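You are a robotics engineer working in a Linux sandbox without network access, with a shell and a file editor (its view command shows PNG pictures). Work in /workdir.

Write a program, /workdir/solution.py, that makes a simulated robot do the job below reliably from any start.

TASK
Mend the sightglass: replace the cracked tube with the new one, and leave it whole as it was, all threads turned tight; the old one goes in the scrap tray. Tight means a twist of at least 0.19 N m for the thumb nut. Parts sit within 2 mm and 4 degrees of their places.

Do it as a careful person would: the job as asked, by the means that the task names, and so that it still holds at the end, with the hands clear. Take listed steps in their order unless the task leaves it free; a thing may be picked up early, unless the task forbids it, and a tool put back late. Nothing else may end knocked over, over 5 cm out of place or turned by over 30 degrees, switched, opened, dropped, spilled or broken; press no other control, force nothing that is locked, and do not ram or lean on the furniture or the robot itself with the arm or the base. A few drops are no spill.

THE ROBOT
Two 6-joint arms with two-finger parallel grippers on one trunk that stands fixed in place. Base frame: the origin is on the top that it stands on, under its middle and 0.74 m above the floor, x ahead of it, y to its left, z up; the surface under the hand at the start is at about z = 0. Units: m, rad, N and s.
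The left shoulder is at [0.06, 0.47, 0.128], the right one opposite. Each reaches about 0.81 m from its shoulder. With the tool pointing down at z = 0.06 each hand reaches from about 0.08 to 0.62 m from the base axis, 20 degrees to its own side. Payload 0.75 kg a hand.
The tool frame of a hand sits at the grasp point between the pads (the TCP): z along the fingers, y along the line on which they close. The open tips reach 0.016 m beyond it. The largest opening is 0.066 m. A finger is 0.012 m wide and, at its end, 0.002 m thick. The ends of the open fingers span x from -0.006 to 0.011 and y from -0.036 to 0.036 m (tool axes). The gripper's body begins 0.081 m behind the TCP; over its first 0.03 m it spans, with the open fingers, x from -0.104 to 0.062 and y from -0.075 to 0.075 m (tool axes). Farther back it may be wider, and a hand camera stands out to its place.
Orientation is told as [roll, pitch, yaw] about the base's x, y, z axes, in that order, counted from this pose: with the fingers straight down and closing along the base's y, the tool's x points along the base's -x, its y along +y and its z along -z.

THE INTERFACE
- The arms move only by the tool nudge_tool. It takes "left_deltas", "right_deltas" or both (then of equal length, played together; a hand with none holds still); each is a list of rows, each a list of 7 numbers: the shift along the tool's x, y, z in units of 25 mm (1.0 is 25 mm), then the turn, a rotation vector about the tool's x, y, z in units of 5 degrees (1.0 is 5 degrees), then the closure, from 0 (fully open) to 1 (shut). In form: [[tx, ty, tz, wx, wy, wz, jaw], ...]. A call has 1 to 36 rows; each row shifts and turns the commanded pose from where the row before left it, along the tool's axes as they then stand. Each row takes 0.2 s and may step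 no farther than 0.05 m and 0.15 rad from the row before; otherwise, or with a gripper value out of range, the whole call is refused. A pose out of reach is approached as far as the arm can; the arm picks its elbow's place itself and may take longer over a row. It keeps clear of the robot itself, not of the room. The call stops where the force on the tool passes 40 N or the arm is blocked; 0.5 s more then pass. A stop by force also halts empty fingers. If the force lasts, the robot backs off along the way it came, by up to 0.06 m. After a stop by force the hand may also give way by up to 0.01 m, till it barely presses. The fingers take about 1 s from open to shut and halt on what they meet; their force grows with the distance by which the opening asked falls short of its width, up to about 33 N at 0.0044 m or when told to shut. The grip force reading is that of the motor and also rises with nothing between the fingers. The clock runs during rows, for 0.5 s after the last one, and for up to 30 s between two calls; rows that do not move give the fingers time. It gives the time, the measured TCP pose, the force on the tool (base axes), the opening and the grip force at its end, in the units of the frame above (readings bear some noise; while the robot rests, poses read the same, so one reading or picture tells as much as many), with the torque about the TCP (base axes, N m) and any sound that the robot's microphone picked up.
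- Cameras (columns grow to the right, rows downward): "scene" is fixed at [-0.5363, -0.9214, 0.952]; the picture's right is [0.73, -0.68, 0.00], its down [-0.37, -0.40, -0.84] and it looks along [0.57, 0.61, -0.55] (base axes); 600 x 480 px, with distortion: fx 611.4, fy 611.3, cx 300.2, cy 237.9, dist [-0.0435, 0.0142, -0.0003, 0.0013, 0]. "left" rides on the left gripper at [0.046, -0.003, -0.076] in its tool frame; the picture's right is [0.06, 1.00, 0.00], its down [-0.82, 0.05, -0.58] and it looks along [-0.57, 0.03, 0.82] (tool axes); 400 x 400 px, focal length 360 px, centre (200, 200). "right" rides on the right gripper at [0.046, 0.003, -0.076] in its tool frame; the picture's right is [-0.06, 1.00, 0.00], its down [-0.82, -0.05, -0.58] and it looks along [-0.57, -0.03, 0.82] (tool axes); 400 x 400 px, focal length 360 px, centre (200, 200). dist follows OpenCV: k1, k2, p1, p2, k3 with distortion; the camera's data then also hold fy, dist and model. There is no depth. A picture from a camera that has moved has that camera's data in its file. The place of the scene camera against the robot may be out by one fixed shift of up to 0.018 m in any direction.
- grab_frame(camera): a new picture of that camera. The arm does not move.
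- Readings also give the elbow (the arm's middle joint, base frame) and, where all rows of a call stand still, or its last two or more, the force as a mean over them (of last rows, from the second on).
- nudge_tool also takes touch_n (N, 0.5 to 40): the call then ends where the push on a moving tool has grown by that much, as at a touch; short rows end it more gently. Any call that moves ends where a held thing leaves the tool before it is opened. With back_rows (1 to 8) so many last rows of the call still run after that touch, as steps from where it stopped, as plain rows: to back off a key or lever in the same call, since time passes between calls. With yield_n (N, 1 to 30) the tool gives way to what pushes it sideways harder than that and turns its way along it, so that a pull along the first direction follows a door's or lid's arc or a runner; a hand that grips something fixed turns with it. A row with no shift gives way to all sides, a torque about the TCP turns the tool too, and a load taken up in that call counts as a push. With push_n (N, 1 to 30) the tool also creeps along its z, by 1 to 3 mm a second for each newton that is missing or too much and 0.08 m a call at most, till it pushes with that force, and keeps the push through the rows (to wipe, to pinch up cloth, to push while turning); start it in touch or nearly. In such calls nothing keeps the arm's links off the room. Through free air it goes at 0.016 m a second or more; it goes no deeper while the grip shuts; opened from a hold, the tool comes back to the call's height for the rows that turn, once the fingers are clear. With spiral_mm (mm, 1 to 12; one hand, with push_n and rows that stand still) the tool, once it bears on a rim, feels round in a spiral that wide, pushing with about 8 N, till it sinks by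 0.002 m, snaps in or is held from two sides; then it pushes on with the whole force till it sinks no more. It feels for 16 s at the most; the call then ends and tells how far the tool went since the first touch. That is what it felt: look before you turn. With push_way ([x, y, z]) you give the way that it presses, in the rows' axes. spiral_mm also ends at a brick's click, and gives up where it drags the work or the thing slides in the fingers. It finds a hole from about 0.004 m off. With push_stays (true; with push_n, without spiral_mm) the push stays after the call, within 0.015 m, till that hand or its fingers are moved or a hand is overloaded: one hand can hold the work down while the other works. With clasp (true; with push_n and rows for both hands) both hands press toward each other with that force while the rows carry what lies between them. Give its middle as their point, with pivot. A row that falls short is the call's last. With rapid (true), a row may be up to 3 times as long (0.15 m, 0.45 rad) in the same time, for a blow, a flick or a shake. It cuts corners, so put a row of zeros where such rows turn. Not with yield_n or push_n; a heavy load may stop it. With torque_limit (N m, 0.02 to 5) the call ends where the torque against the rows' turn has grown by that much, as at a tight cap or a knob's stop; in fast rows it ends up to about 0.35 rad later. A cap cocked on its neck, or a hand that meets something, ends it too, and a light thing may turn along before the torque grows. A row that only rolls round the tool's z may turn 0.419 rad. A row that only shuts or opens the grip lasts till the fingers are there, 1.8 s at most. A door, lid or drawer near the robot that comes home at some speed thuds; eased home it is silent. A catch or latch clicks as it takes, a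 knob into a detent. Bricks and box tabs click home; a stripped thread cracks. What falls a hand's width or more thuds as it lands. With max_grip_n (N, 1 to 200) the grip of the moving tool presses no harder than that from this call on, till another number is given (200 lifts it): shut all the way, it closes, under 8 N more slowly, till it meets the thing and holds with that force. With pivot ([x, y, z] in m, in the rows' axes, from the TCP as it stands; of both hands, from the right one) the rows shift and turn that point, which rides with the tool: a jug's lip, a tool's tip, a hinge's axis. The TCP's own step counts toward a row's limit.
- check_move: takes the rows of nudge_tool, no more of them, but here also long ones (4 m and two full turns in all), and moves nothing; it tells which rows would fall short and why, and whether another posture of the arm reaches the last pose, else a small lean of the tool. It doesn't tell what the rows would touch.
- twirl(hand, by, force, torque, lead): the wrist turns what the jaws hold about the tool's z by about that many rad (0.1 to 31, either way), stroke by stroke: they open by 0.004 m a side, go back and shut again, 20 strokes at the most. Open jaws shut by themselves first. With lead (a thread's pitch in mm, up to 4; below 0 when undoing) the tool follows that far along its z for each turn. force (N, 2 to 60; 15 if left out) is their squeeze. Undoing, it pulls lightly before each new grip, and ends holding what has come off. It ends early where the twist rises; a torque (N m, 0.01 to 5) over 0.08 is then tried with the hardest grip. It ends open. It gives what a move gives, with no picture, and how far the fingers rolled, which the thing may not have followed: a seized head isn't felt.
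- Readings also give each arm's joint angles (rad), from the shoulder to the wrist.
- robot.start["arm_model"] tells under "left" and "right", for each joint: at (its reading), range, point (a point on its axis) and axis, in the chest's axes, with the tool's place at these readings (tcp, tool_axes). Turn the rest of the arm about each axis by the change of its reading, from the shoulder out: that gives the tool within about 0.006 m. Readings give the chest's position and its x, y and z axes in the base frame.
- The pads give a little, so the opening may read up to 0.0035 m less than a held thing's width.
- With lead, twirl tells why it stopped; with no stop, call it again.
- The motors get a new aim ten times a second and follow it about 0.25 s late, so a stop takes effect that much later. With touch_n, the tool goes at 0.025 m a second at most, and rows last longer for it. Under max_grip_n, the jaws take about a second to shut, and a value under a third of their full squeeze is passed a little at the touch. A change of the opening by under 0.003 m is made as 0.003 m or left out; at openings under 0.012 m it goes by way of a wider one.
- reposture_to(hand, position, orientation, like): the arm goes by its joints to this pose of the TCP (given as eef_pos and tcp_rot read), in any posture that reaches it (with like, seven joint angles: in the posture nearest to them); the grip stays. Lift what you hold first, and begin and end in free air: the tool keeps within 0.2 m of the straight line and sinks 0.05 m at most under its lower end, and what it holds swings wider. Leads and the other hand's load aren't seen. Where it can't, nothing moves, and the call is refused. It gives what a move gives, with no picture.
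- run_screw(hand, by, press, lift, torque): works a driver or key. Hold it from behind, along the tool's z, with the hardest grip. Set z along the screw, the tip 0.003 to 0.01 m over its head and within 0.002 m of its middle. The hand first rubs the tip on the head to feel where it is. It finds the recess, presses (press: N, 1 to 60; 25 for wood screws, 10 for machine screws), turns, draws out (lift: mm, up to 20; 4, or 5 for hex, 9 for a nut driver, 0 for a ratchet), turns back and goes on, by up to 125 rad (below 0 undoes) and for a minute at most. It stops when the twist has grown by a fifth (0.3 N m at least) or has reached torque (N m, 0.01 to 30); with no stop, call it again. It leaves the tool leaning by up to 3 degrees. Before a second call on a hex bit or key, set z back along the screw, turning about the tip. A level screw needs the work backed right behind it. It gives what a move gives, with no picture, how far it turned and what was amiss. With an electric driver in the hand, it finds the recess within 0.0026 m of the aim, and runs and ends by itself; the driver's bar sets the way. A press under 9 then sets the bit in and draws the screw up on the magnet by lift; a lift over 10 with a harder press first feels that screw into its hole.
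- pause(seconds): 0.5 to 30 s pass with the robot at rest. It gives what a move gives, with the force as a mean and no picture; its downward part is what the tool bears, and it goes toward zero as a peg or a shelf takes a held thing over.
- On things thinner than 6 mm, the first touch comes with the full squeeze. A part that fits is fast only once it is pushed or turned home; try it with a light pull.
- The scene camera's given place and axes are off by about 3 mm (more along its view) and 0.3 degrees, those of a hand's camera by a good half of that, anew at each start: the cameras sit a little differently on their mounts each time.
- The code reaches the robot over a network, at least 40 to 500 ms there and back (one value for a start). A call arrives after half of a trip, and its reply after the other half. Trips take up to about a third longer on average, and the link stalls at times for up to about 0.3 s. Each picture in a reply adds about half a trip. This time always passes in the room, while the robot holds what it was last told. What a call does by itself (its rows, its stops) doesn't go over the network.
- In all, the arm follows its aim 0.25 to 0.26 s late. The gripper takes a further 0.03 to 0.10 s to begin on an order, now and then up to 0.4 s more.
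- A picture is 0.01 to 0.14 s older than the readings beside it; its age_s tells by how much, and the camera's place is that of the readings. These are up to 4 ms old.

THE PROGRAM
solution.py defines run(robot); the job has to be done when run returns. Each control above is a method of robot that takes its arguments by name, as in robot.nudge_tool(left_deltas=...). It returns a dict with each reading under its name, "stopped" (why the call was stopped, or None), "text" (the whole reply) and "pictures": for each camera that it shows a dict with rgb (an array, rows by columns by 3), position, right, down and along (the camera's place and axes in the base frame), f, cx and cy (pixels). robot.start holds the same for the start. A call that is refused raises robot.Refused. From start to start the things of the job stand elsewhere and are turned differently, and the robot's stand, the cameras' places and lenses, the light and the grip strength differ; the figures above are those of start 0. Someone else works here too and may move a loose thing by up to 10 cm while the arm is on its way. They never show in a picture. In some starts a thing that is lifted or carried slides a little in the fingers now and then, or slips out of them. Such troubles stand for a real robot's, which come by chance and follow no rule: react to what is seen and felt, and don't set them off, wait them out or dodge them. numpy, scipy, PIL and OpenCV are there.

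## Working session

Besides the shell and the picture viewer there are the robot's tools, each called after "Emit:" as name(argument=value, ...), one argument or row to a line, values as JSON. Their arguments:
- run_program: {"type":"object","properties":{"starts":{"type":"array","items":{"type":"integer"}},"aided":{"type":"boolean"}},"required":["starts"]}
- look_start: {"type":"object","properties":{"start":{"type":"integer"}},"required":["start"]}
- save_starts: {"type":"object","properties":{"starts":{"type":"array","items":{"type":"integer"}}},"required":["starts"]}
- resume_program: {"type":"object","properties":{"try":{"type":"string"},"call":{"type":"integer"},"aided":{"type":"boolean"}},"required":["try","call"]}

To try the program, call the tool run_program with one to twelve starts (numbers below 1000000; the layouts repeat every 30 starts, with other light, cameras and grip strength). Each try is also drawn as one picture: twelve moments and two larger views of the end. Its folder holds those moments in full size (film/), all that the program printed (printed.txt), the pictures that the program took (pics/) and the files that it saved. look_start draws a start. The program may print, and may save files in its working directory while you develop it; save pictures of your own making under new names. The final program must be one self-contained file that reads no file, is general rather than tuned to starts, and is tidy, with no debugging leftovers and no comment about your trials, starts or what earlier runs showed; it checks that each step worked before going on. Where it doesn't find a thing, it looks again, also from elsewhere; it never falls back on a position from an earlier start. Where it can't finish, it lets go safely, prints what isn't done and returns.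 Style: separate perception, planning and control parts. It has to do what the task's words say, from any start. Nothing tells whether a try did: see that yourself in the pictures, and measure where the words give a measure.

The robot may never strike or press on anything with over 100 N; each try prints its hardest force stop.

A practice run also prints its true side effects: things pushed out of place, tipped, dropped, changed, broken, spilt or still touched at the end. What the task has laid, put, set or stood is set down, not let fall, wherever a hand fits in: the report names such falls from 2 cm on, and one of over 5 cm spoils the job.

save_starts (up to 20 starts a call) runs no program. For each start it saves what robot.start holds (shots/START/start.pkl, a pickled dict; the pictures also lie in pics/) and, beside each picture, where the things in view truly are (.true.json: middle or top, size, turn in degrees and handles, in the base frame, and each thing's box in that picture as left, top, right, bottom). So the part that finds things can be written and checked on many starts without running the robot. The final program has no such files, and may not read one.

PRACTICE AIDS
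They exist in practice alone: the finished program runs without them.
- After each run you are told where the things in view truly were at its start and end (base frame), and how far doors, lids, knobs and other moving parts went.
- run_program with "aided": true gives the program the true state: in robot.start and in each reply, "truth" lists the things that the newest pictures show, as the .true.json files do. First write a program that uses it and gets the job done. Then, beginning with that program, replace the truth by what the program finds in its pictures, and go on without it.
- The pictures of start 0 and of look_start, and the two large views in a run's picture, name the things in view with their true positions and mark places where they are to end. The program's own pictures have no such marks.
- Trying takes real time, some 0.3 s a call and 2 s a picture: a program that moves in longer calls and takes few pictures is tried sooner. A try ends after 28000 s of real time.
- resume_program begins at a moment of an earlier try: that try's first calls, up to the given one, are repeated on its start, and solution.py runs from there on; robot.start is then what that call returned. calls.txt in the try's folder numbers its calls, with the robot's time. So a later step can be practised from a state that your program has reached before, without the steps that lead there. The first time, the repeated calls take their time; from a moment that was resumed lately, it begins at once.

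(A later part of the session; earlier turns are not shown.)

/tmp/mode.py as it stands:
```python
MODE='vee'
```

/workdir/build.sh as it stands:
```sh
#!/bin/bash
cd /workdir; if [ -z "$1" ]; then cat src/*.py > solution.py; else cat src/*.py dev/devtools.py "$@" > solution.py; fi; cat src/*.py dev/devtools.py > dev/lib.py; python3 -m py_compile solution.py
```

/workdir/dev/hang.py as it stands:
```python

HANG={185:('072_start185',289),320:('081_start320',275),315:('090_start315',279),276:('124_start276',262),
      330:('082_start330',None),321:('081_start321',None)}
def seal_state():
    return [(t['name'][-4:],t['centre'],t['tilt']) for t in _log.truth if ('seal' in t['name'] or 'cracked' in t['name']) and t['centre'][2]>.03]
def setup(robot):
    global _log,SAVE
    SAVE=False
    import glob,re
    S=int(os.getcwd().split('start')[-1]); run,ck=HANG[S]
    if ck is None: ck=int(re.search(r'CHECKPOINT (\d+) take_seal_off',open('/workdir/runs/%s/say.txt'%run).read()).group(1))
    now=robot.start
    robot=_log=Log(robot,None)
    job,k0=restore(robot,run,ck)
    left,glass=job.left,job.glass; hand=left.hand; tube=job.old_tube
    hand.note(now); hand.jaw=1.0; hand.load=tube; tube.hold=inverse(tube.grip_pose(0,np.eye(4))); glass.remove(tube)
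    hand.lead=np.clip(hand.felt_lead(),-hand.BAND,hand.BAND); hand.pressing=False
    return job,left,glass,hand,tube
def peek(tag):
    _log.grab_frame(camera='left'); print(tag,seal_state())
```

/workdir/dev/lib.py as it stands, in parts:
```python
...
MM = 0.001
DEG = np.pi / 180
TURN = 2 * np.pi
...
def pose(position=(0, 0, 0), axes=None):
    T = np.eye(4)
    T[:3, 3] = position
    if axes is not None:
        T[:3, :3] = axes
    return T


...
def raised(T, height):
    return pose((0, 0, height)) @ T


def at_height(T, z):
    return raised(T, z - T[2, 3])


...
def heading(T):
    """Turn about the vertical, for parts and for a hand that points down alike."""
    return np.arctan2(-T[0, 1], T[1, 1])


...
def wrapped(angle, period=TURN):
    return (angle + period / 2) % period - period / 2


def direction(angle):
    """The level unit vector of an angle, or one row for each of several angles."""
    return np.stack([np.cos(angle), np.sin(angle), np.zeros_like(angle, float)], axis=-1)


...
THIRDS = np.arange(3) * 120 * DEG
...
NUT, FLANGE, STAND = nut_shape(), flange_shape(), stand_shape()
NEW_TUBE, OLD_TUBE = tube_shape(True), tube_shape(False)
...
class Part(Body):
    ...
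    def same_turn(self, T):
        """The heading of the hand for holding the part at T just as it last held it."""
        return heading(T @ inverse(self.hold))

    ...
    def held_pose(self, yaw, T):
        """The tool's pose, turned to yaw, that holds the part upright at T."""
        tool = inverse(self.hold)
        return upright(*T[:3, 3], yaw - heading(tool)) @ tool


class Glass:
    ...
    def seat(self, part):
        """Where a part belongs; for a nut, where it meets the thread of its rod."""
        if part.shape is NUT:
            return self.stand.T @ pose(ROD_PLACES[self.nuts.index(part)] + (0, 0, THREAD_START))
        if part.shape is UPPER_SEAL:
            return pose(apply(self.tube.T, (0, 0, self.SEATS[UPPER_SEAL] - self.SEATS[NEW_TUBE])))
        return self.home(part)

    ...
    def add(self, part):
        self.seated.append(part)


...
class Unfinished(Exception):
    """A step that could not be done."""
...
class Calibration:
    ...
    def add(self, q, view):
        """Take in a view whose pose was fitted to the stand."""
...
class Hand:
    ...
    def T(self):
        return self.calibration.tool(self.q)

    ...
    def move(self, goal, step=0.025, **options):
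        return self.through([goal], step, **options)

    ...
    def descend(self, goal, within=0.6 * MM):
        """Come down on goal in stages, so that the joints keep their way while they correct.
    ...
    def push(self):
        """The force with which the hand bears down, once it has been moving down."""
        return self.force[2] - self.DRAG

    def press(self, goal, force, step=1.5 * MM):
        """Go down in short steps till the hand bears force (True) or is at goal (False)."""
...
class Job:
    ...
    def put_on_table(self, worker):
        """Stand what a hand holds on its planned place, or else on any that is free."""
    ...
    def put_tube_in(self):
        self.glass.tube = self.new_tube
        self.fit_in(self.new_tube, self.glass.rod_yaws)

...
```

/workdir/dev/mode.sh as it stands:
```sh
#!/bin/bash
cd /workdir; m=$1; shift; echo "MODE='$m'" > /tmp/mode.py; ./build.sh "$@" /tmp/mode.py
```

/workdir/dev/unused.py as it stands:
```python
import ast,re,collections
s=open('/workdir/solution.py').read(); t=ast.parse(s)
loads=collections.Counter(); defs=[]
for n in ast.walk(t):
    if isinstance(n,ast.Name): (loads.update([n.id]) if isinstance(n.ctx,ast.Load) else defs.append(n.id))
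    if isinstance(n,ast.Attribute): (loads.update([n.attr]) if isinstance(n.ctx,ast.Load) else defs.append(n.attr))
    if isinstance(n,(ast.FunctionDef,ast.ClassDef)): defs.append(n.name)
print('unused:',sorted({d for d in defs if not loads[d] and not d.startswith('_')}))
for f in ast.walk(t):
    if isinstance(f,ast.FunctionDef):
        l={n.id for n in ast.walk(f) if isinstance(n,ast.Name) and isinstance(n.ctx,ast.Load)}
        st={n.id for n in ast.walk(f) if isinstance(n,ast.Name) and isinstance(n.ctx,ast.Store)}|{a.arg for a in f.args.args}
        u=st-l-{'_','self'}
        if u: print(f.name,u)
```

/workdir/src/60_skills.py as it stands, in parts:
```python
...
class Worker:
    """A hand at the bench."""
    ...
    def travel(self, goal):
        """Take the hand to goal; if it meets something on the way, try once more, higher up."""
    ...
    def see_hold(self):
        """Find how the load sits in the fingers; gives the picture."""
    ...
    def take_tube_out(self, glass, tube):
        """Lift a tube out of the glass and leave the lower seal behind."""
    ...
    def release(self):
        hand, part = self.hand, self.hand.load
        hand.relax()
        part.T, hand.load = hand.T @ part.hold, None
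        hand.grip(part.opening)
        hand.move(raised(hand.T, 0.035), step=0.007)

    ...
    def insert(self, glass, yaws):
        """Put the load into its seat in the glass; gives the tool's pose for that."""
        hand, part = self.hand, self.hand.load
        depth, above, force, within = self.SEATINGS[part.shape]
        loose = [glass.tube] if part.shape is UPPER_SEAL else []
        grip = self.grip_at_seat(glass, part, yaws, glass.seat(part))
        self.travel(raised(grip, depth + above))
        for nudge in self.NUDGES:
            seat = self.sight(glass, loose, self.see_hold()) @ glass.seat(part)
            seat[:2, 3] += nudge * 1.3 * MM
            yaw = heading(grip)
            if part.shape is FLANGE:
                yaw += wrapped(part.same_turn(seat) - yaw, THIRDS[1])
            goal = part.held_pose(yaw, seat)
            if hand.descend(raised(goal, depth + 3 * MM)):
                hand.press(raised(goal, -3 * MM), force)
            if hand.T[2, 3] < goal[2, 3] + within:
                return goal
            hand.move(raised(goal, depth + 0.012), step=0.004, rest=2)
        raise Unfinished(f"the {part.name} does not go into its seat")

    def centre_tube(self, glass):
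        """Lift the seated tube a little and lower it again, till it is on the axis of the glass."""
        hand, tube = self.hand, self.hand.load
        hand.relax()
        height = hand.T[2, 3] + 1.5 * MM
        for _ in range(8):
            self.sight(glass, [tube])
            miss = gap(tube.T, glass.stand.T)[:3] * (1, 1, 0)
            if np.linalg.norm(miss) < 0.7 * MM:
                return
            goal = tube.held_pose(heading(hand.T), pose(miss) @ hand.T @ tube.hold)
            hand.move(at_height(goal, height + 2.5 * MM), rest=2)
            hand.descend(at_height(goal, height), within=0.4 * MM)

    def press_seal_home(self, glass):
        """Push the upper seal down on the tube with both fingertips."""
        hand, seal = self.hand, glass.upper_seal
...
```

```bash
cd /workdir; python3 - <<'E'
p='src/60_skills.py'; s=open(p).read()
old='''        self.travel(raised(grip, depth + above))
        for nudge in self.NUDGES:
'''
new='''        self.travel(raised(grip, depth + above))
        is_tube = part.shape in (OLD_TUBE, NEW_TUBE)
        for count, nudge in enumerate(np.tile(self.NUDGES, (4 if is_tube else 1, 1)), 1):
'''
assert old in s; s=s.replace(old,new)
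old='''            hand.move(raised(goal, depth + 0.012), step=0.004, rest=2)
        raise Unfinished(f"the {part.name} does not go into its seat")
'''
new='''            hand.move(raised(goal, depth + 0.012), step=0.004, rest=2)
            if is_tube and count % len(self.NUDGES) == 0:
                self.rub_seal_in(pose(-nudge[0] * 0, 0) if False else goal)
        raise Unfinished(f"the {part.name} does not go into its seat")
'''
new='''            hand.move(raised(goal, depth + 0.012), step=0.004, rest=2)
            if is_tube and count % len(self.NUDGES) == 0:
                self.rub_seal_in(part.held_pose(yaw, seat))
        raise Unfinished(f"the {part.name} does not go into its seat")

    def rub_seal_in(self, goal):
        """Rub the held tube round on a lower seal that lies askew, till that drops into place."""
        hand = self.hand
        hand.descend(raised(goal, 0.018))
        hand.press(goal, 4)
        first = hand.T[2, 3]
        for angle in np.arange(0, 3 * TURN, 60 * DEG):
            aim = pose(5 * MM * direction(angle)) @ goal
            hand.move(at_height(aim, hand.T[2, 3] - MM * (hand.push() < 5)), rest=2)
            hand.pressing = True
            if hand.T[2, 3] < first - 1.8 * MM:
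                break
        hand.move(raised(goal, 0.024), step=0.004, rest=2)
'''
assert old in s; s=s.replace(old,new)
old='''            seat[:2, 3] += nudge * 1.3 * MM
            yaw = heading(grip)
            if part.shape is FLANGE:
                yaw += wrapped(part.same_turn(seat) - yaw, THIRDS[1])
            goal = part.held_pose(yaw, seat)
'''
new='''            yaw = heading(grip)
            if part.shape is FLANGE:
                yaw += wrapped(part.same_turn(seat) - yaw, THIRDS[1])
            goal = part.held_pose(yaw, pose((*nudge * 1.3 * MM, 0)) @ seat)
'''
assert old in s; s=s.replace(old,new)
open(p,'w').write(s)
E
diff dev/src_v4/60_skills.py src/60_skills.py
cat > /tmp/h4.py <<'E'
_rub=Worker.rub_seal_in
def _r(self,goal):
    peek('before rub'); n=_log.n; _rub(self,goal); peek('after rub, %d calls'%(_log.n-n))
Worker.rub_seal_in=_r
def run(robot):
    job,left,glass,hand,tube=setup(robot)
    try:
        if MODE=='old':
            left.insert(glass,glass.rod_yaws[:1]); left.release(); tube.T=glass.seat(tube); glass.add(tube); peek('old tube in')
            job.take_tube_out()
        else:
            left.see_hold(); job.put_on_table(left)
        job.put_tube_in(); _log.grab_frame(camera='left')
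        print('DONE',_log.n,[(t['name'],t['centre'],t['tilt']) for t in _log.truth if 'centre' in t and t['centre'][2]>.05 and ('seal' in t['name'] or 'tube' in t['name'])])
    except Unfinished as e: print('FAILED',e)
E
dev/mode.sh old dev/trace.py dev/hang.py /tmp/h4.py
```

```text
348c348,349
<         for nudge in self.NUDGES:
---
>         is_tube = part.shape in (OLD_TUBE, NEW_TUBE)
>         for count, nudge in enumerate(np.tile(self.NUDGES, (4 if is_tube else 1, 1)), 1):
350d350
<             seat[:2, 3] += nudge * 1.3 * MM
354c354
<             goal = part.held_pose(yaw, seat)
---
>             goal = part.held_pose(yaw, pose((*nudge * 1.3 * MM, 0)) @ seat)
359a360,361
>             if is_tube and count % len(self.NUDGES) == 0:
>                 self.rub_seal_in(part.held_pose(yaw, seat))
360a363,376
> 
>     def rub_seal_in(self, goal):
>         """Rub the held tube round on a lower seal that lies askew, till that drops into place."""
>         hand = self.hand
>         hand.descend(raised(goal, 0.018))
>         hand.press(goal, 4)
>         first = hand.T[2, 3]
>         for angle in np.arange(0, 3 * TURN, 60 * DEG):
>             aim = pose(5 * MM * direction(angle)) @ goal
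>             hand.move(at_height(aim, hand.T[2, 3] - MM * (hand.push() < 5)), rest=2)
>             hand.pressing = True
>             if hand.T[2, 3] < first - 1.8 * MM:
>                 break
>         hand.move(raised(goal, 0.024), step=0.004, rest=2)
```

Emit:
resume_program(
  try="123_start276",
  call=303,
  aided=true,
)

```text
start 276: the program ran to its end; ended at 777 s after 112 calls; force stops 0; side effects: none; picture: runs/138_start276/film.png
truly, at the start (base frame, m): new tube middle [0.13, 0.277, 0.038], turned -169.0 degrees; top flange middle [0.12, 0.11, 0.152], turned -90.0 degrees; thumb nut middle [0.164, 0.11, 0.164], turned -90.0 degrees; thumb nut middle [0.098, 0.148, 0.164], turned -90.0 degrees; thumb nut middle [0.098, 0.072, 0.164], turned -90.0 degrees; cracked tube middle [0.12, 0.11, 0.099], turned -90.0 degrees; leaflet middle [0.433, 0.25, 0.133], turned -88.0 degrees
truly, at the end (base frame, m): rubber seal middle [0.121, 0.11, 0.064], turned -91.0 degrees; new tube middle [0.12, 0.11, 0.099], turned 177.0 degrees; rubber seal middle [0.232, 0.298, 0.006], turned -32.0 degrees; top flange middle [-0.032, 0.26, 0.017], turned -90.0 degrees; thumb nut middle [-0.112, 0.17, 0.018], turned -36.0 degrees; thumb nut middle [0.261, 0.389, 0.018], turned 47.0 degrees; thumb nut middle [-0.133, 0.321, 0.018], turned -59.0 degrees; cracked tube middle [0.138, -0.06, 0.038], turned -92.0 degrees; can bell middle [-0.15, 0.09, 0.015], turned -77.0 degrees; leaflet middle [0.433, 0.25, 0.133], turned -88.0 degrees; scrap tray middle [0.013, -0.22, 0.02], turned -106.0 degrees
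old tube in [('seal', [0.12, 0.11, 0.064], 0), ('tube', [0.12, 0.109, 0.099], 0)]
DONE 374 [('rubber seal', [0.121, 0.11, 0.064], 0), ('new tube', [0.12, 0.11, 0.099], 0)]
```

Emit:
resume_program(
  try="123_start276",
  call=431,
  aided=true,
)

```text
start 276: the program ran to its end; ended at 1096 s after 198 calls; force stops 0; side effects: none; picture: runs/139_start276/film.png
truly, at the start (base frame, m): new tube middle [0.13, 0.277, 0.038], turned -169.0 degrees; top flange middle [0.12, 0.11, 0.152], turned -90.0 degrees; thumb nut middle [0.164, 0.11, 0.164], turned -90.0 degrees; thumb nut middle [0.098, 0.148, 0.164], turned -90.0 degrees; thumb nut middle [0.098, 0.072, 0.164], turned -90.0 degrees; cracked tube middle [0.12, 0.11, 0.099], turned -90.0 degrees; leaflet middle [0.433, 0.25, 0.133], turned -88.0 degrees
truly, at the end (base frame, m): rubber seal middle [0.12, 0.11, 0.064], turned -115.0 degrees; new tube middle [0.12, 0.11, 0.099], turned 176.0 degrees; rubber seal middle [0.232, 0.298, 0.006], turned -32.0 degrees; top flange middle [-0.032, 0.26, 0.017], turned -90.0 degrees; thumb nut middle [-0.112, 0.17, 0.018], turned -36.0 degrees; thumb nut middle [0.261, 0.389, 0.018], turned 47.0 degrees; thumb nut middle [-0.133, 0.321, 0.018], turned -59.0 degrees; cracked tube middle [0.139, -0.061, 0.038], turned -94.0 degrees; can bell middle [-0.15, 0.09, 0.015], turned -77.0 degrees; leaflet middle [0.433, 0.25, 0.133], turned -88.0 degrees; scrap tray middle [0.013, -0.22, 0.02], turned -106.0 degrees
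old tube in [('seal', [0.121, 0.111, 0.064], 0), ('tube', [0.121, 0.111, 0.099], 0)]
DONE 460 [('rubber seal', [0.12, 0.11, 0.064], 0), ('new tube', [0.12, 0.11, 0.099], 0)]
```

Emit:
resume_program(
  try="133_start320",
  call=314,
  aided=true,
)

```text
start 320: the program ran to its end; ended at 730 s after 152 calls; force stops 0; side effects: none; picture: runs/140_start320/film.png
truly, at the start (base frame, m): new tube middle [0.194, 0.357, 0.038], turned 37.0 degrees; top flange middle [0.17, 0.11, 0.152], turned -90.0 degrees; thumb nut middle [0.214, 0.11, 0.164], turned -90.0 degrees; thumb nut middle [0.148, 0.148, 0.164], turned -90.0 degrees; thumb nut middle [0.148, 0.072, 0.164], turned -90.0 degrees; cracked tube middle [0.17, 0.11, 0.099], turned -90.0 degrees; scrap tray top [0.219, -0.233, 0.004], turned -76.0 degrees; leaflet middle [0.42, 0.268, 0.133], turned -80.0 degrees; scrap tray middle [0.219, -0.233, 0.02], turned -76.0 degrees
truly, at the end (base frame, m): 
old tube in [('seal', [0.169, 0.109, 0.064], 0), ('tube', [0.17, 0.11, 0.099], 0)]
DONE 427 [('rubber seal', [0.17, 0.11, 0.064], 0), ('new tube', [0.17, 0.11, 0.099], 0)]
```

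Emit:
resume_program(
  try="123_start276",
  call=347,
  aided=true,
)

```text
start 276: the program ran to its end; ended at 1230 s after 374 calls; force stops 0; side effects: none; picture: runs/141_start276/film.png
truly, at the start (base frame, m): new tube middle [0.13, 0.277, 0.038], turned -169.0 degrees; top flange middle [0.12, 0.11, 0.152], turned -90.0 degrees; thumb nut middle [0.164, 0.11, 0.164], turned -90.0 degrees; thumb nut middle [0.098, 0.148, 0.164], turned -90.0 degrees; thumb nut middle [0.098, 0.072, 0.164], turned -90.0 degrees; cracked tube middle [0.12, 0.11, 0.099], turned -90.0 degrees; leaflet middle [0.433, 0.25, 0.133], turned -88.0 degrees
truly, at the end (base frame, m): rubber seal middle [0.12, 0.109, 0.064], turned -94.0 degrees; new tube middle [0.12, 0.11, 0.099], turned 176.0 degrees; rubber seal middle [0.232, 0.298, 0.006], turned -32.0 degrees; top flange middle [-0.032, 0.26, 0.017], turned -90.0 degrees; thumb nut middle [-0.112, 0.17, 0.018], turned -36.0 degrees; thumb nut middle [0.261, 0.389, 0.018], turned 47.0 degrees; thumb nut middle [-0.133, 0.321, 0.018], turned -59.0 degrees; cracked tube middle [0.138, -0.062, 0.038], turned -93.0 degrees; can bell middle [-0.15, 0.09, 0.015], turned -77.0 degrees; leaflet middle [0.433, 0.25, 0.133], turned -88.0 degrees; scrap tray middle [0.013, -0.22, 0.02], turned -106.0 degrees
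before rub [('seal', [0.124, 0.109, 0.066], 7), ('tube', [0.118, 0.112, 0.123], 1)]
after rub, 18 calls [('seal', [0.123, 0.112, 0.066], 6), ('tube', [0.119, 0.109, 0.123], 0)]
old tube in [('seal', [0.121, 0.11, 0.064], 0), ('tube', [0.122, 0.109, 0.099], 0)]
DONE 636 [('rubber seal', [0.12, 0.109, 0.064], 0), ('new tube', [0.12, 0.11, 0.099], 0)]
```

Emit:
resume_program(
  try="128_start276",
  call=316,
  aided=true,
)

```text
start 276: the program ran to its end; ended at 905 s after 188 calls; force stops 0; side effects: none; picture: runs/142_start276/film.png
truly, at the start (base frame, m): new tube middle [0.13, 0.277, 0.038], turned -169.0 degrees; top flange middle [0.12, 0.11, 0.152], turned -90.0 degrees; thumb nut middle [0.164, 0.11, 0.164], turned -90.0 degrees; thumb nut middle [0.098, 0.148, 0.164], turned -90.0 degrees; thumb nut middle [0.098, 0.072, 0.164], turned -90.0 degrees; cracked tube middle [0.12, 0.11, 0.099], turned -90.0 degrees; leaflet middle [0.433, 0.25, 0.133], turned -88.0 degrees
truly, at the end (base frame, m): rubber seal middle [0.121, 0.11, 0.064], turned -103.0 degrees; new tube middle [0.12, 0.11, 0.099], turned 176.0 degrees; rubber seal middle [0.232, 0.298, 0.006], turned -32.0 degrees; top flange middle [-0.032, 0.26, 0.017], turned -90.0 degrees; thumb nut middle [-0.112, 0.17, 0.018], turned -36.0 degrees; thumb nut middle [0.261, 0.389, 0.018], turned 47.0 degrees; thumb nut middle [-0.133, 0.321, 0.018], turned -59.0 degrees; cracked tube middle [0.139, -0.061, 0.038], turned -92.0 degrees; can bell middle [-0.15, 0.09, 0.015], turned -77.0 degrees; leaflet middle [0.433, 0.25, 0.133], turned -88.0 degrees; scrap tray middle [0.013, -0.22, 0.02], turned -106.0 degrees
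old tube in [('seal', [0.121, 0.11, 0.065], 3), ('tube', [0.119, 0.11, 0.1], 3)]
DONE 450 [('rubber seal', [0.121, 0.11, 0.064], 0), ('new tube', [0.12, 0.11, 0.099], 0)]
```

```bash
cd /workdir; dev/mode.sh new dev/trace.py dev/hang.py /tmp/h4.py; tail -1 solution.py
```

```text
MODE='new'
```

Emit:
resume_program(
  try="123_start276",
  call=347,
  aided=true,
)

```text
start 276: the program ran to its end; ended at 861 s after 123 calls; force stops 0; side effects: none; picture: runs/143_start276/film.png
truly, at the start (base frame, m): new tube middle [0.13, 0.277, 0.038], turned -169.0 degrees; top flange middle [0.12, 0.11, 0.152], turned -90.0 degrees; thumb nut middle [0.164, 0.11, 0.164], turned -90.0 degrees; thumb nut middle [0.098, 0.148, 0.164], turned -90.0 degrees; thumb nut middle [0.098, 0.072, 0.164], turned -90.0 degrees; cracked tube middle [0.12, 0.11, 0.099], turned -90.0 degrees; leaflet middle [0.433, 0.25, 0.133], turned -88.0 degrees
truly, at the end (base frame, m): rubber seal middle [0.12, 0.11, 0.064], turned -106.0 degrees; new tube middle [0.12, 0.11, 0.099], turned 175.0 degrees; top flange middle [-0.032, 0.26, 0.017], turned -90.0 degrees; thumb nut middle [-0.112, 0.17, 0.018], turned -36.0 degrees; thumb nut middle [0.261, 0.389, 0.018], turned 47.0 degrees; thumb nut middle [-0.133, 0.321, 0.018], turned -59.0 degrees; cracked tube middle [0.138, -0.061, 0.038], turned -92.0 degrees; can bell middle [-0.15, 0.09, 0.015], turned -77.0 degrees; leaflet middle [0.433, 0.25, 0.133], turned -88.0 degrees; scrap tray middle [0.013, -0.22, 0.02], turned -106.0 degrees
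DONE 385 [('rubber seal', [0.12, 0.11, 0.064], 0), ('new tube', [0.12, 0.11, 0.099], 0)]
```

```bash
cd /workdir; ./build.sh; cp solution.py dev/solution_v5.py; rm -rf dev/src_v5; cp -r src dev/src_v5; md5sum solution.py; wc -l solution.py; awk 'length>100' solution.py | wc -l; python3 dev/unused.py 2>&1 | tail -5; grep -n -i "truth\|pickle\|open(\|say(\|debug" solution.py; diff dev/solution_v4.py solution.py | wc -l; tail -14 solution.py
```

```text
ed287b55b484a6555583f41f70acedaf  solution.py
2266 solution.py
0
unused: []
29


def run(robot):
    job = Job(robot)
    steps = job.steps()
    try:
        while steps:
            steps[0]()
            steps.pop(0)
        print("The sight glass is mended and the cracked tube is in the scrap tray.")
    except (Unfinished, robot.Refused) as reason:
        print(f"Stopped: {reason}.")
        print("Not done:", ", ".join(step.__name__.replace("_", " ") for step in steps))
        job.let_go()
```

Emit:
run_program(
  starts=[285,286,287,288,289,290,291,292,293,294,295,296],
)

```text
start 285: the program ran to its end; ended at 674 s after 317 calls; force stops 0; side effects: none; picture: runs/144_start285/film.png
truly, at the start (base frame, m): new tube middle [0.248, 0.438, 0.038], turned 176.0 degrees; top flange middle [0.17, 0.11, 0.152], turned -90.0 degrees; thumb nut middle [0.214, 0.11, 0.164], turned -90.0 degrees; thumb nut middle [0.148, 0.148, 0.164], turned -90.0 degrees; thumb nut middle [0.148, 0.072, 0.164], turned -90.0 degrees; cracked tube middle [0.17, 0.11, 0.099], turned -90.0 degrees; scrap tray top [0.086, -0.194, 0.004], turned -64.0 degrees; leaflet middle [0.437, 0.276, 0.133], turned -108.0 degrees
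truly, at the end (base frame, m): 
Stopped: the cracked tube could not be gripped.
Not done: take tube out, put tube in, put seal on, put flange on, put nuts on, tighten nuts, scrap tube

start 286: the program ran to its end; ended at 1819 s after 972 calls; force stops 0; side effects: none; picture: runs/144_start286/film.png
truly, at the start (base frame, m): rubber seal middle [0.17, 0.01, 0.063], turned -90.0 degrees; new tube middle [0.324, 0.223, 0.038], turned -162.0 degrees; top flange middle [0.17, 0.01, 0.152], turned -90.0 degrees; thumb nut middle [0.214, 0.01, 0.164], turned -90.0 degrees; thumb nut middle [0.148, 0.048, 0.164], turned -90.0 degrees; thumb nut middle [0.148, -0.028, 0.164], turned -90.0 degrees; cracked tube middle [0.17, 0.01, 0.099], turned -90.0 degrees; scrap tray top [0.135, -0.196, 0.004], turned -61.0 degrees; scrap tray middle [0.135, -0.196, 0.02], turned -61.0 degrees; leaflet middle [0.478, 0.268, 0.133], turned -88.0 degrees
truly, at the end (base frame, m): rubber seal middle [0.17, 0.01, 0.063], turned -91.0 degrees; new tube middle [0.17, 0.01, 0.099], turned -161.0 degrees; rubber seal middle [0.17, 0.01, 0.134], turned -120.0 degrees; top flange middle [0.17, 0.01, 0.152], turned -90.0 degrees; thumb nut middle [0.214, 0.01, 0.164], turned -57.0 degrees; thumb nut middle [0.148, 0.048, 0.164], turned -23.0 degrees; thumb nut middle [0.148, -0.028, 0.164], turned -36.0 degrees; cracked tube middle [0.133, -0.196, 0.042], turned -90.0 degrees; scrap tray top [0.135, -0.196, 0.004], turned -61.0 degrees; leaflet middle [0.478, 0.268, 0.133], turned -88.0 degrees; scrap tray middle [0.135, -0.196, 0.02], turned -61.0 degrees
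The sight glass is mended and the cracked tube is in the scrap tray.

start 287: the program ran to its end; ended at 1475 s after 888 calls; force stops 0; side effects: none; picture: runs/144_start287/film.png
truly, at the start (base frame, m): new tube middle [0.189, 0.287, 0.038], turned -165.0 degrees; top flange middle [0.17, 0.11, 0.152], turned -90.0 degrees; thumb nut middle [0.214, 0.11, 0.164], turned -90.0 degrees; thumb nut middle [0.148, 0.148, 0.164], turned -90.0 degrees; thumb nut middle [0.148, 0.072, 0.164], turned -90.0 degrees; cracked tube middle [0.17, 0.11, 0.099], turned -90.0 degrees; scrap tray top [0.324, -0.083, 0.004], turned -74.0 degrees; leaflet middle [0.365, 0.287, 0.133], turned -84.0 degrees
truly, at the end (base frame, m): new tube middle [0.17, 0.11, 0.099], turned 180.0 degrees; rubber seal middle [0.171, 0.11, 0.134], turned -119.0 degrees; top flange middle [0.171, 0.11, 0.152], turned -90.0 degrees; thumb nut middle [0.214, 0.11, 0.164], turned -53.0 degrees; thumb nut middle [0.148, 0.148, 0.164], turned -92.0 degrees; thumb nut middle [0.148, 0.072, 0.164], turned -70.0 degrees; cracked tube middle [0.324, -0.083, 0.042], turned -120.0 degrees; scrap tray top [0.324, -0.083, 0.004], turned -74.0 degrees; leaflet middle [0.365, 0.287, 0.133], turned -84.0 degrees
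The sight glass is mended and the cracked tube is in the scrap tray.

start 288: the program ran to its end; ended at 1397 s after 889 calls; force stops 0; side effects: none; picture: runs/144_start288/film.png
truly, at the start (base frame, m): rubber seal middle [0.12, 0.11, 0.063], turned -90.0 degrees; new tube middle [0.065, 0.303, 0.038], turned 127.0 degrees; top flange middle [0.12, 0.11, 0.152], turned -90.0 degrees; thumb nut middle [0.164, 0.11, 0.164], turned -90.0 degrees; thumb nut middle [0.098, 0.148, 0.164], turned -90.0 degrees; thumb nut middle [0.098, 0.072, 0.164], turned -90.0 degrees; cracked tube middle [0.12, 0.11, 0.099], turned -90.0 degrees; scrap tray top [0.261, -0.081, 0.004], turned -124.0 degrees; leaflet middle [0.375, 0.312, 0.133], turned -75.0 degrees
truly, at the end (base frame, m): rubber seal middle [0.12, 0.11, 0.063], turned -90.0 degrees; new tube middle [0.12, 0.11, 0.099], turned 97.0 degrees; rubber seal middle [0.12, 0.111, 0.134], turned -119.0 degrees; top flange middle [0.12, 0.109, 0.152], turned -90.0 degrees; thumb nut middle [0.164, 0.11, 0.164], turned -73.0 degrees; thumb nut middle [0.098, 0.148, 0.164], turned -97.0 degrees; thumb nut middle [0.098, 0.072, 0.164], turned -46.0 degrees; cracked tube middle [0.262, -0.076, 0.042], turned -111.0 degrees; scrap tray top [0.261, -0.081, 0.004], turned -124.0 degrees; leaflet middle [0.375, 0.312, 0.133], turned -75.0 degrees
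The sight glass is mended and the cracked tube is in the scrap tray.

start 289: the program ran to its end; ended at 1480 s after 875 calls; force stops 0; side effects: none; picture: runs/144_start289/film.png
truly, at the start (base frame, m): new tube middle [0.18, 0.397, 0.038], turned 94.0 degrees; top flange middle [0.17, 0.11, 0.152], turned -90.0 degrees; thumb nut middle [0.214, 0.11, 0.164], turned -90.0 degrees; thumb nut middle [0.148, 0.148, 0.164], turned -90.0 degrees; thumb nut middle [0.148, 0.072, 0.164], turned -90.0 degrees; cracked tube middle [0.17, 0.11, 0.099], turned -90.0 degrees; scrap tray top [0.129, -0.194, 0.004], turned -79.0 degrees; leaflet middle [0.38, 0.432, 0.133], turned -79.0 degrees
truly, at the end (base frame, m): new tube middle [0.17, 0.11, 0.099], turned 4.0 degrees; rubber seal middle [0.169, 0.111, 0.134], turned -81.0 degrees; top flange middle [0.17, 0.111, 0.152], turned -90.0 degrees; thumb nut middle [0.214, 0.11, 0.164], turned -100.0 degrees; thumb nut middle [0.148, 0.148, 0.164], turned -56.0 degrees; thumb nut middle [0.148, 0.072, 0.164], turned -118.0 degrees; cracked tube middle [0.128, -0.193, 0.042], turned -60.0 degrees; scrap tray top [0.129, -0.194, 0.004], turned -79.0 degrees; leaflet middle [0.38, 0.432, 0.133], turned -79.0 degrees; scrap tray middle [0.129, -0.194, 0.02], turned -79.0 degrees
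The sight glass is mended and the cracked tube is in the scrap tray.

start 290: the program ran to its end; ended at 1528 s after 894 calls; force stops 0; side effects: none; picture: runs/144_start290/film.png
truly, at the start (base frame, m): new tube middle [0.194, 0.357, 0.038], turned 37.0 degrees; top flange middle [0.17, 0.11, 0.152], turned -90.0 degrees; thumb nut middle [0.214, 0.11, 0.164], turned -90.0 degrees; thumb nut middle [0.148, 0.148, 0.164], turned -90.0 degrees; thumb nut middle [0.148, 0.072, 0.164], turned -90.0 degrees; cracked tube middle [0.17, 0.11, 0.099], turned -90.0 degrees; scrap tray top [0.219, -0.233, 0.004], turned -76.0 degrees; leaflet middle [0.42, 0.268, 0.133], turned -80.0 degrees; scrap tray middle [0.219, -0.233, 0.02], turned -76.0 degrees
truly, at the end (base frame, m): rubber seal middle [0.17, 0.11, 0.063], turned -93.0 degrees; new tube middle [0.17, 0.11, 0.099], turned -9.0 degrees; rubber seal middle [0.17, 0.11, 0.134], turned -120.0 degrees; top flange middle [0.17, 0.11, 0.152], turned -90.0 degrees; thumb nut middle [0.214, 0.11, 0.164], turned -53.0 degrees; thumb nut middle [0.148, 0.148, 0.164], turned -28.0 degrees; thumb nut middle [0.148, 0.072, 0.164], turned -81.0 degrees; cracked tube middle [0.219, -0.234, 0.042], turned -120.0 degrees; scrap tray top [0.219, -0.233, 0.004], turned -76.0 degrees; leaflet middle [0.42, 0.268, 0.133], turned -80.0 degrees; scrap tray middle [0.219, -0.233, 0.02], turned -76.0 degrees
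The sight glass is mended and the cracked tube is in the scrap tray.

start 291: the program ran to its end; ended at 1562 s after 885 calls; force stops 0; side effects: none; picture: runs/144_start291/film.png
truly, at the start (base frame, m): new tube middle [0.166, 0.247, 0.038], turned -177.0 degrees; top flange middle [0.17, 0.11, 0.152], turned -90.0 degrees; thumb nut middle [0.214, 0.11, 0.164], turned -90.0 degrees; thumb nut middle [0.148, 0.148, 0.164], turned -90.0 degrees; thumb nut middle [0.148, 0.072, 0.164], turned -90.0 degrees; cracked tube middle [0.17, 0.11, 0.099], turned -90.0 degrees; scrap tray top [0.261, -0.157, 0.004], turned -57.0 degrees; leaflet middle [0.405, 0.292, 0.133], turned -97.0 degrees; scrap tray middle [0.261, -0.157, 0.02], turned -57.0 degrees
truly, at the end (base frame, m): new tube middle [0.17, 0.11, 0.099], turned 107.0 degrees; rubber seal middle [0.17, 0.11, 0.134], turned -120.0 degrees; top flange middle [0.17, 0.11, 0.152], turned -90.0 degrees; thumb nut middle [0.214, 0.11, 0.164], turned -71.0 degrees; thumb nut middle [0.148, 0.148, 0.164], turned -20.0 degrees; thumb nut middle [0.148, 0.072, 0.164], turned -37.0 degrees; cracked tube middle [0.265, -0.154, 0.042], turned -119.0 degrees; scrap tray top [0.261, -0.157, 0.004], turned -57.0 degrees; leaflet middle [0.405, 0.292, 0.133], turned -97.0 degrees; scrap tray middle [0.261, -0.157, 0.02], turned -57.0 degrees
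The sight glass is mended and the cracked tube is in the scrap tray.

start 292: the program ran to its end; ended at 1638 s after 887 calls; force stops 0; side effects: none; picture: runs/144_start292/film.png
truly, at the start (base frame, m): new tube middle [-0.006, 0.256, 0.038], turned -114.0 degrees; top flange middle [0.17, 0.11, 0.152], turned -90.0 degrees; thumb nut middle [0.214, 0.11, 0.164], turned -90.0 degrees; thumb nut middle [0.148, 0.148, 0.164], turned -90.0 degrees; thumb nut middle [0.148, 0.072, 0.164], turned -90.0 degrees; cracked tube middle [0.17, 0.11, 0.099], turned -90.0 degrees; scrap tray top [0.317, -0.196, 0.004], turned -51.0 degrees; leaflet middle [0.413, 0.362, 0.133], turned -96.0 degrees; scrap tray middle [0.317, -0.196, 0.02], turned -51.0 degrees
truly, at the end (base frame, m): new tube middle [0.17, 0.11, 0.099], turned -69.0 degrees; rubber seal middle [0.17, 0.11, 0.134], turned -121.0 degrees; top flange middle [0.169, 0.11, 0.152], turned -90.0 degrees; thumb nut middle [0.214, 0.11, 0.164], turned -80.0 degrees; thumb nut middle [0.148, 0.148, 0.164], turned -51.0 degrees; thumb nut middle [0.148, 0.072, 0.164], turned 68.0 degrees; cracked tube middle [0.317, -0.193, 0.042], turned -105.0 degrees; scrap tray top [0.317, -0.196, 0.004], turned -51.0 degrees; leaflet middle [0.413, 0.362, 0.133], turned -96.0 degrees; scrap tray middle [0.317, -0.196, 0.02], turned -51.0 degrees
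The sight glass is mended and the cracked tube is in the scrap tray.

start 293: the program ran to its end; ended at 1344 s after 864 calls; force stops 0; side effects: none; picture: runs/144_start293/film.png
truly, at the start (base frame, m): rubber seal middle [0.17, 0.11, 0.063], turned -90.0 degrees; new tube middle [0.233, 0.245, 0.038], turned -115.0 degrees; top flange middle [0.17, 0.11, 0.152], turned -90.0 degrees; thumb nut middle [0.214, 0.11, 0.164], turned -90.0 degrees; thumb nut middle [0.148, 0.148, 0.164], turned -90.0 degrees; thumb nut middle [0.148, 0.072, 0.164], turned -90.0 degrees; cracked tube middle [0.17, 0.11, 0.099], turned -90.0 degrees; scrap tray top [0.148, -0.211, 0.004], turned -86.0 degrees; leaflet middle [0.406, 0.325, 0.133], turned -90.0 degrees; scrap tray middle [0.148, -0.211, 0.02], turned -86.0 degrees
truly, at the end (base frame, m): rubber seal middle [0.17, 0.11, 0.063], turned -91.0 degrees; new tube middle [0.17, 0.109, 0.099], turned -131.0 degrees; rubber seal middle [0.17, 0.109, 0.134], turned -122.0 degrees; top flange middle [0.17, 0.109, 0.152], turned -90.0 degrees; thumb nut middle [0.214, 0.11, 0.164], turned -58.0 degrees; thumb nut middle [0.148, 0.148, 0.164], turned -87.0 degrees; thumb nut middle [0.148, 0.072, 0.164], turned -101.0 degrees; cracked tube middle [0.144, -0.215, 0.042], turned -104.0 degrees; scrap tray top [0.148, -0.211, 0.004], turned -86.0 degrees; leaflet middle [0.406, 0.325, 0.133], turned -90.0 degrees; scrap tray middle [0.148, -0.211, 0.02], turned -86.0 degrees
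The sight glass is mended and the cracked tube is in the scrap tray.

start 294: the program ran to its end; ended at 1652 s after 869 calls; force stops 0; side effects: none; picture: runs/144_start294/film.png
truly, at the start (base frame, m): rubber seal middle [0.17, 0.06, 0.063], turned -90.0 degrees; new tube middle [0.327, 0.037, 0.038], turned -118.0 degrees; top flange middle [0.17, 0.06, 0.152], turned -90.0 degrees; thumb nut middle [0.214, 0.06, 0.164], turned -90.0 degrees; thumb nut middle [0.148, 0.098, 0.164], turned -90.0 degrees; thumb nut middle [0.148, 0.022, 0.164], turned -90.0 degrees; cracked tube middle [0.17, 0.06, 0.099], turned -90.0 degrees; scrap tray top [0.326, -0.267, 0.004], turned -113.0 degrees; leaflet middle [0.471, 0.311, 0.133], turned -86.0 degrees; scrap tray middle [0.326, -0.267, 0.02], turned -113.0 degrees
truly, at the end (base frame, m): rubber seal middle [0.17, 0.059, 0.063], turned -88.0 degrees; new tube middle [0.17, 0.059, 0.099], turned -149.0 degrees; rubber seal middle [0.17, 0.059, 0.134], turned -97.0 degrees; top flange middle [0.17, 0.059, 0.152], turned -90.0 degrees; thumb nut middle [0.214, 0.06, 0.164], turned -41.0 degrees; thumb nut middle [0.148, 0.098, 0.164], turned -27.0 degrees; thumb nut middle [0.148, 0.022, 0.164], turned -48.0 degrees; cracked tube middle [0.33, -0.263, 0.042], turned 85.0 degrees; scrap tray top [0.326, -0.267, 0.004], turned -113.0 degrees; leaflet middle [0.471, 0.311, 0.133], turned -86.0 degrees; scrap tray middle [0.326, -0.267, 0.02], turned -113.0 degrees
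The sight glass is mended and the cracked tube is in the scrap tray.

start 295: the program ran to its end; ended at 1498 s after 866 calls; force stops 0; side effects: none; picture: runs/144_start295/film.png
truly, at the start (base frame, m): new tube middle [0.292, 0.306, 0.038], turned 10.0 degrees; top flange middle [0.22, 0.11, 0.152], turned -90.0 degrees; thumb nut middle [0.264, 0.11, 0.164], turned -90.0 degrees; thumb nut middle [0.198, 0.148, 0.164], turned -90.0 degrees; thumb nut middle [0.198, 0.072, 0.164], turned -90.0 degrees; cracked tube middle [0.22, 0.11, 0.099], turned -90.0 degrees; scrap tray top [0.213, -0.079, 0.004], turned -85.0 degrees; leaflet middle [0.503, 0.311, 0.133], turned -85.0 degrees
truly, at the end (base frame, m): new tube middle [0.22, 0.11, 0.099], turned -18.0 degrees; rubber seal middle [0.22, 0.11, 0.134], turned -127.0 degrees; top flange middle [0.221, 0.109, 0.152], turned -90.0 degrees; thumb nut middle [0.264, 0.11, 0.164], turned -125.0 degrees; thumb nut middle [0.198, 0.148, 0.164], turned -48.0 degrees; thumb nut middle [0.198, 0.072, 0.164], turned -35.0 degrees; cracked tube middle [0.113, 0.009, 0.038], turned -107.0 degrees; scrap tray top [0.213, -0.079, 0.004], turned -85.0 degrees; leaflet middle [0.503, 0.311, 0.133], turned -85.0 degrees
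Stopped: the right hand has no room to get there.
Not done: scrap tube

start 296: the program ran to its end; ended at 864 s after 635 calls; force stops 0; side effects: sg seal is still touched; picture: runs/144_start296/film.png
truly, at the start (base frame, m): new tube middle [0.128, 0.221, 0.038], turned -178.0 degrees; top flange middle [0.12, 0.06, 0.152], turned -90.0 degrees; thumb nut middle [0.164, 0.06, 0.164], turned -90.0 degrees; thumb nut middle [0.098, 0.098, 0.164], turned -90.0 degrees; thumb nut middle [0.098, 0.022, 0.164], turned -90.0 degrees; cracked tube middle [0.12, 0.06, 0.099], turned -90.0 degrees; scrap tray top [0.197, -0.144, 0.004], turned -94.0 degrees; leaflet middle [0.346, 0.306, 0.133], turned -76.0 degrees
truly, at the end (base frame, m): rubber seal middle [0.12, 0.059, 0.064], turned -85.0 degrees; new tube middle [0.12, 0.06, 0.099], turned -175.0 degrees; rubber seal middle [-0.076, 0.052, 0.032], turned -61.0 degrees; top flange middle [-0.003, 0.237, 0.017], turned -89.0 degrees; thumb nut middle [0.168, 0.274, 0.018], turned -32.0 degrees; cracked tube middle [0.254, -0.017, 0.038], turned -105.0 degrees; scrap tray top [0.197, -0.144, 0.004], turned -94.0 degrees; can bell middle [-0.15, 0.04, 0.015], turned -77.0 degrees; scrap tray middle [0.197, -0.144, 0.02], turned -94.0 degrees
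Stopped: the upper seal cannot be put down.
Not done: put seal on, put flange on, put nuts on, tighten nuts, scrap tube
```

```bash
cd /workdir; md5sum solution.py; python3 - <<'E'
import cv2,glob,numpy as np
for s,n in ((285,8),(296,16)):
    fs=sorted(glob.glob('runs/144_start%d/pics/*_left.png'%s),key=lambda f:int(f.split('/')[-1].split('_')[0]))
    print(s,[f.split('/')[-1][:-9] for f in fs])
    ims=[]
    for f in fs[-n:]:
        im=cv2.resize(cv2.imread(f),(320,320),interpolation=cv2.INTER_AREA); im=(255*(im/255.)**0.7).astype(np.uint8); cv2.putText(im,f.split('/')[-1][:3],(5,20),0,0.7,(0,255,255),2); ims.append(im)
    cv2.imwrite('/tmp/m%d.png'%s,np.vstack([np.hstack(ims[i:i+4]) for i in range(0,n,4)]))
E
grep -v nudge runs/144_start285/calls.txt | tail -22 | tr '\n' ';'
```

```text
ed287b55b484a6555583f41f70acedaf  solution.py
285 ['000', '005', '008', '012', '016', '020', '024', '029', '032', '036', '042', '047', '086', '110', '161', '182', '219', '242', '259', '279', '293', '315', '329', '344']
296 ['000', '005', '008', '012', '015', '019', '022', '027', '030', '034', '040', '044', '093', '115', '163', '180', '217', '239', '256', '275', '294', '314', '345', '349', '369', '383', '403', '412', '420', '428', '436', '441', '445', '460', '465', '470']
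202 463.4 s check_move;204 470.3 s grab_frame;217 491.7 s check_move;218 492.2 s check_move;220 496.9 s grab_frame;236 523.5 s check_move;237 524.0 s check_move;239 529.2 s grab_frame;249 546.6 s check_move;250 547.1 s check_move;252 551.9 s grab_frame;270 581.8 s check_move;271 582.3 s check_move;273 587.7 s grab_frame;283 606.0 s check_move;284 606.5 s check_move;286 608.9 s grab_frame;297 632.1 s check_move;298 632.6 s check_move;300 635.0 s grab_frame;314 664.5 s check_move;316 671.5 s check_move;
```

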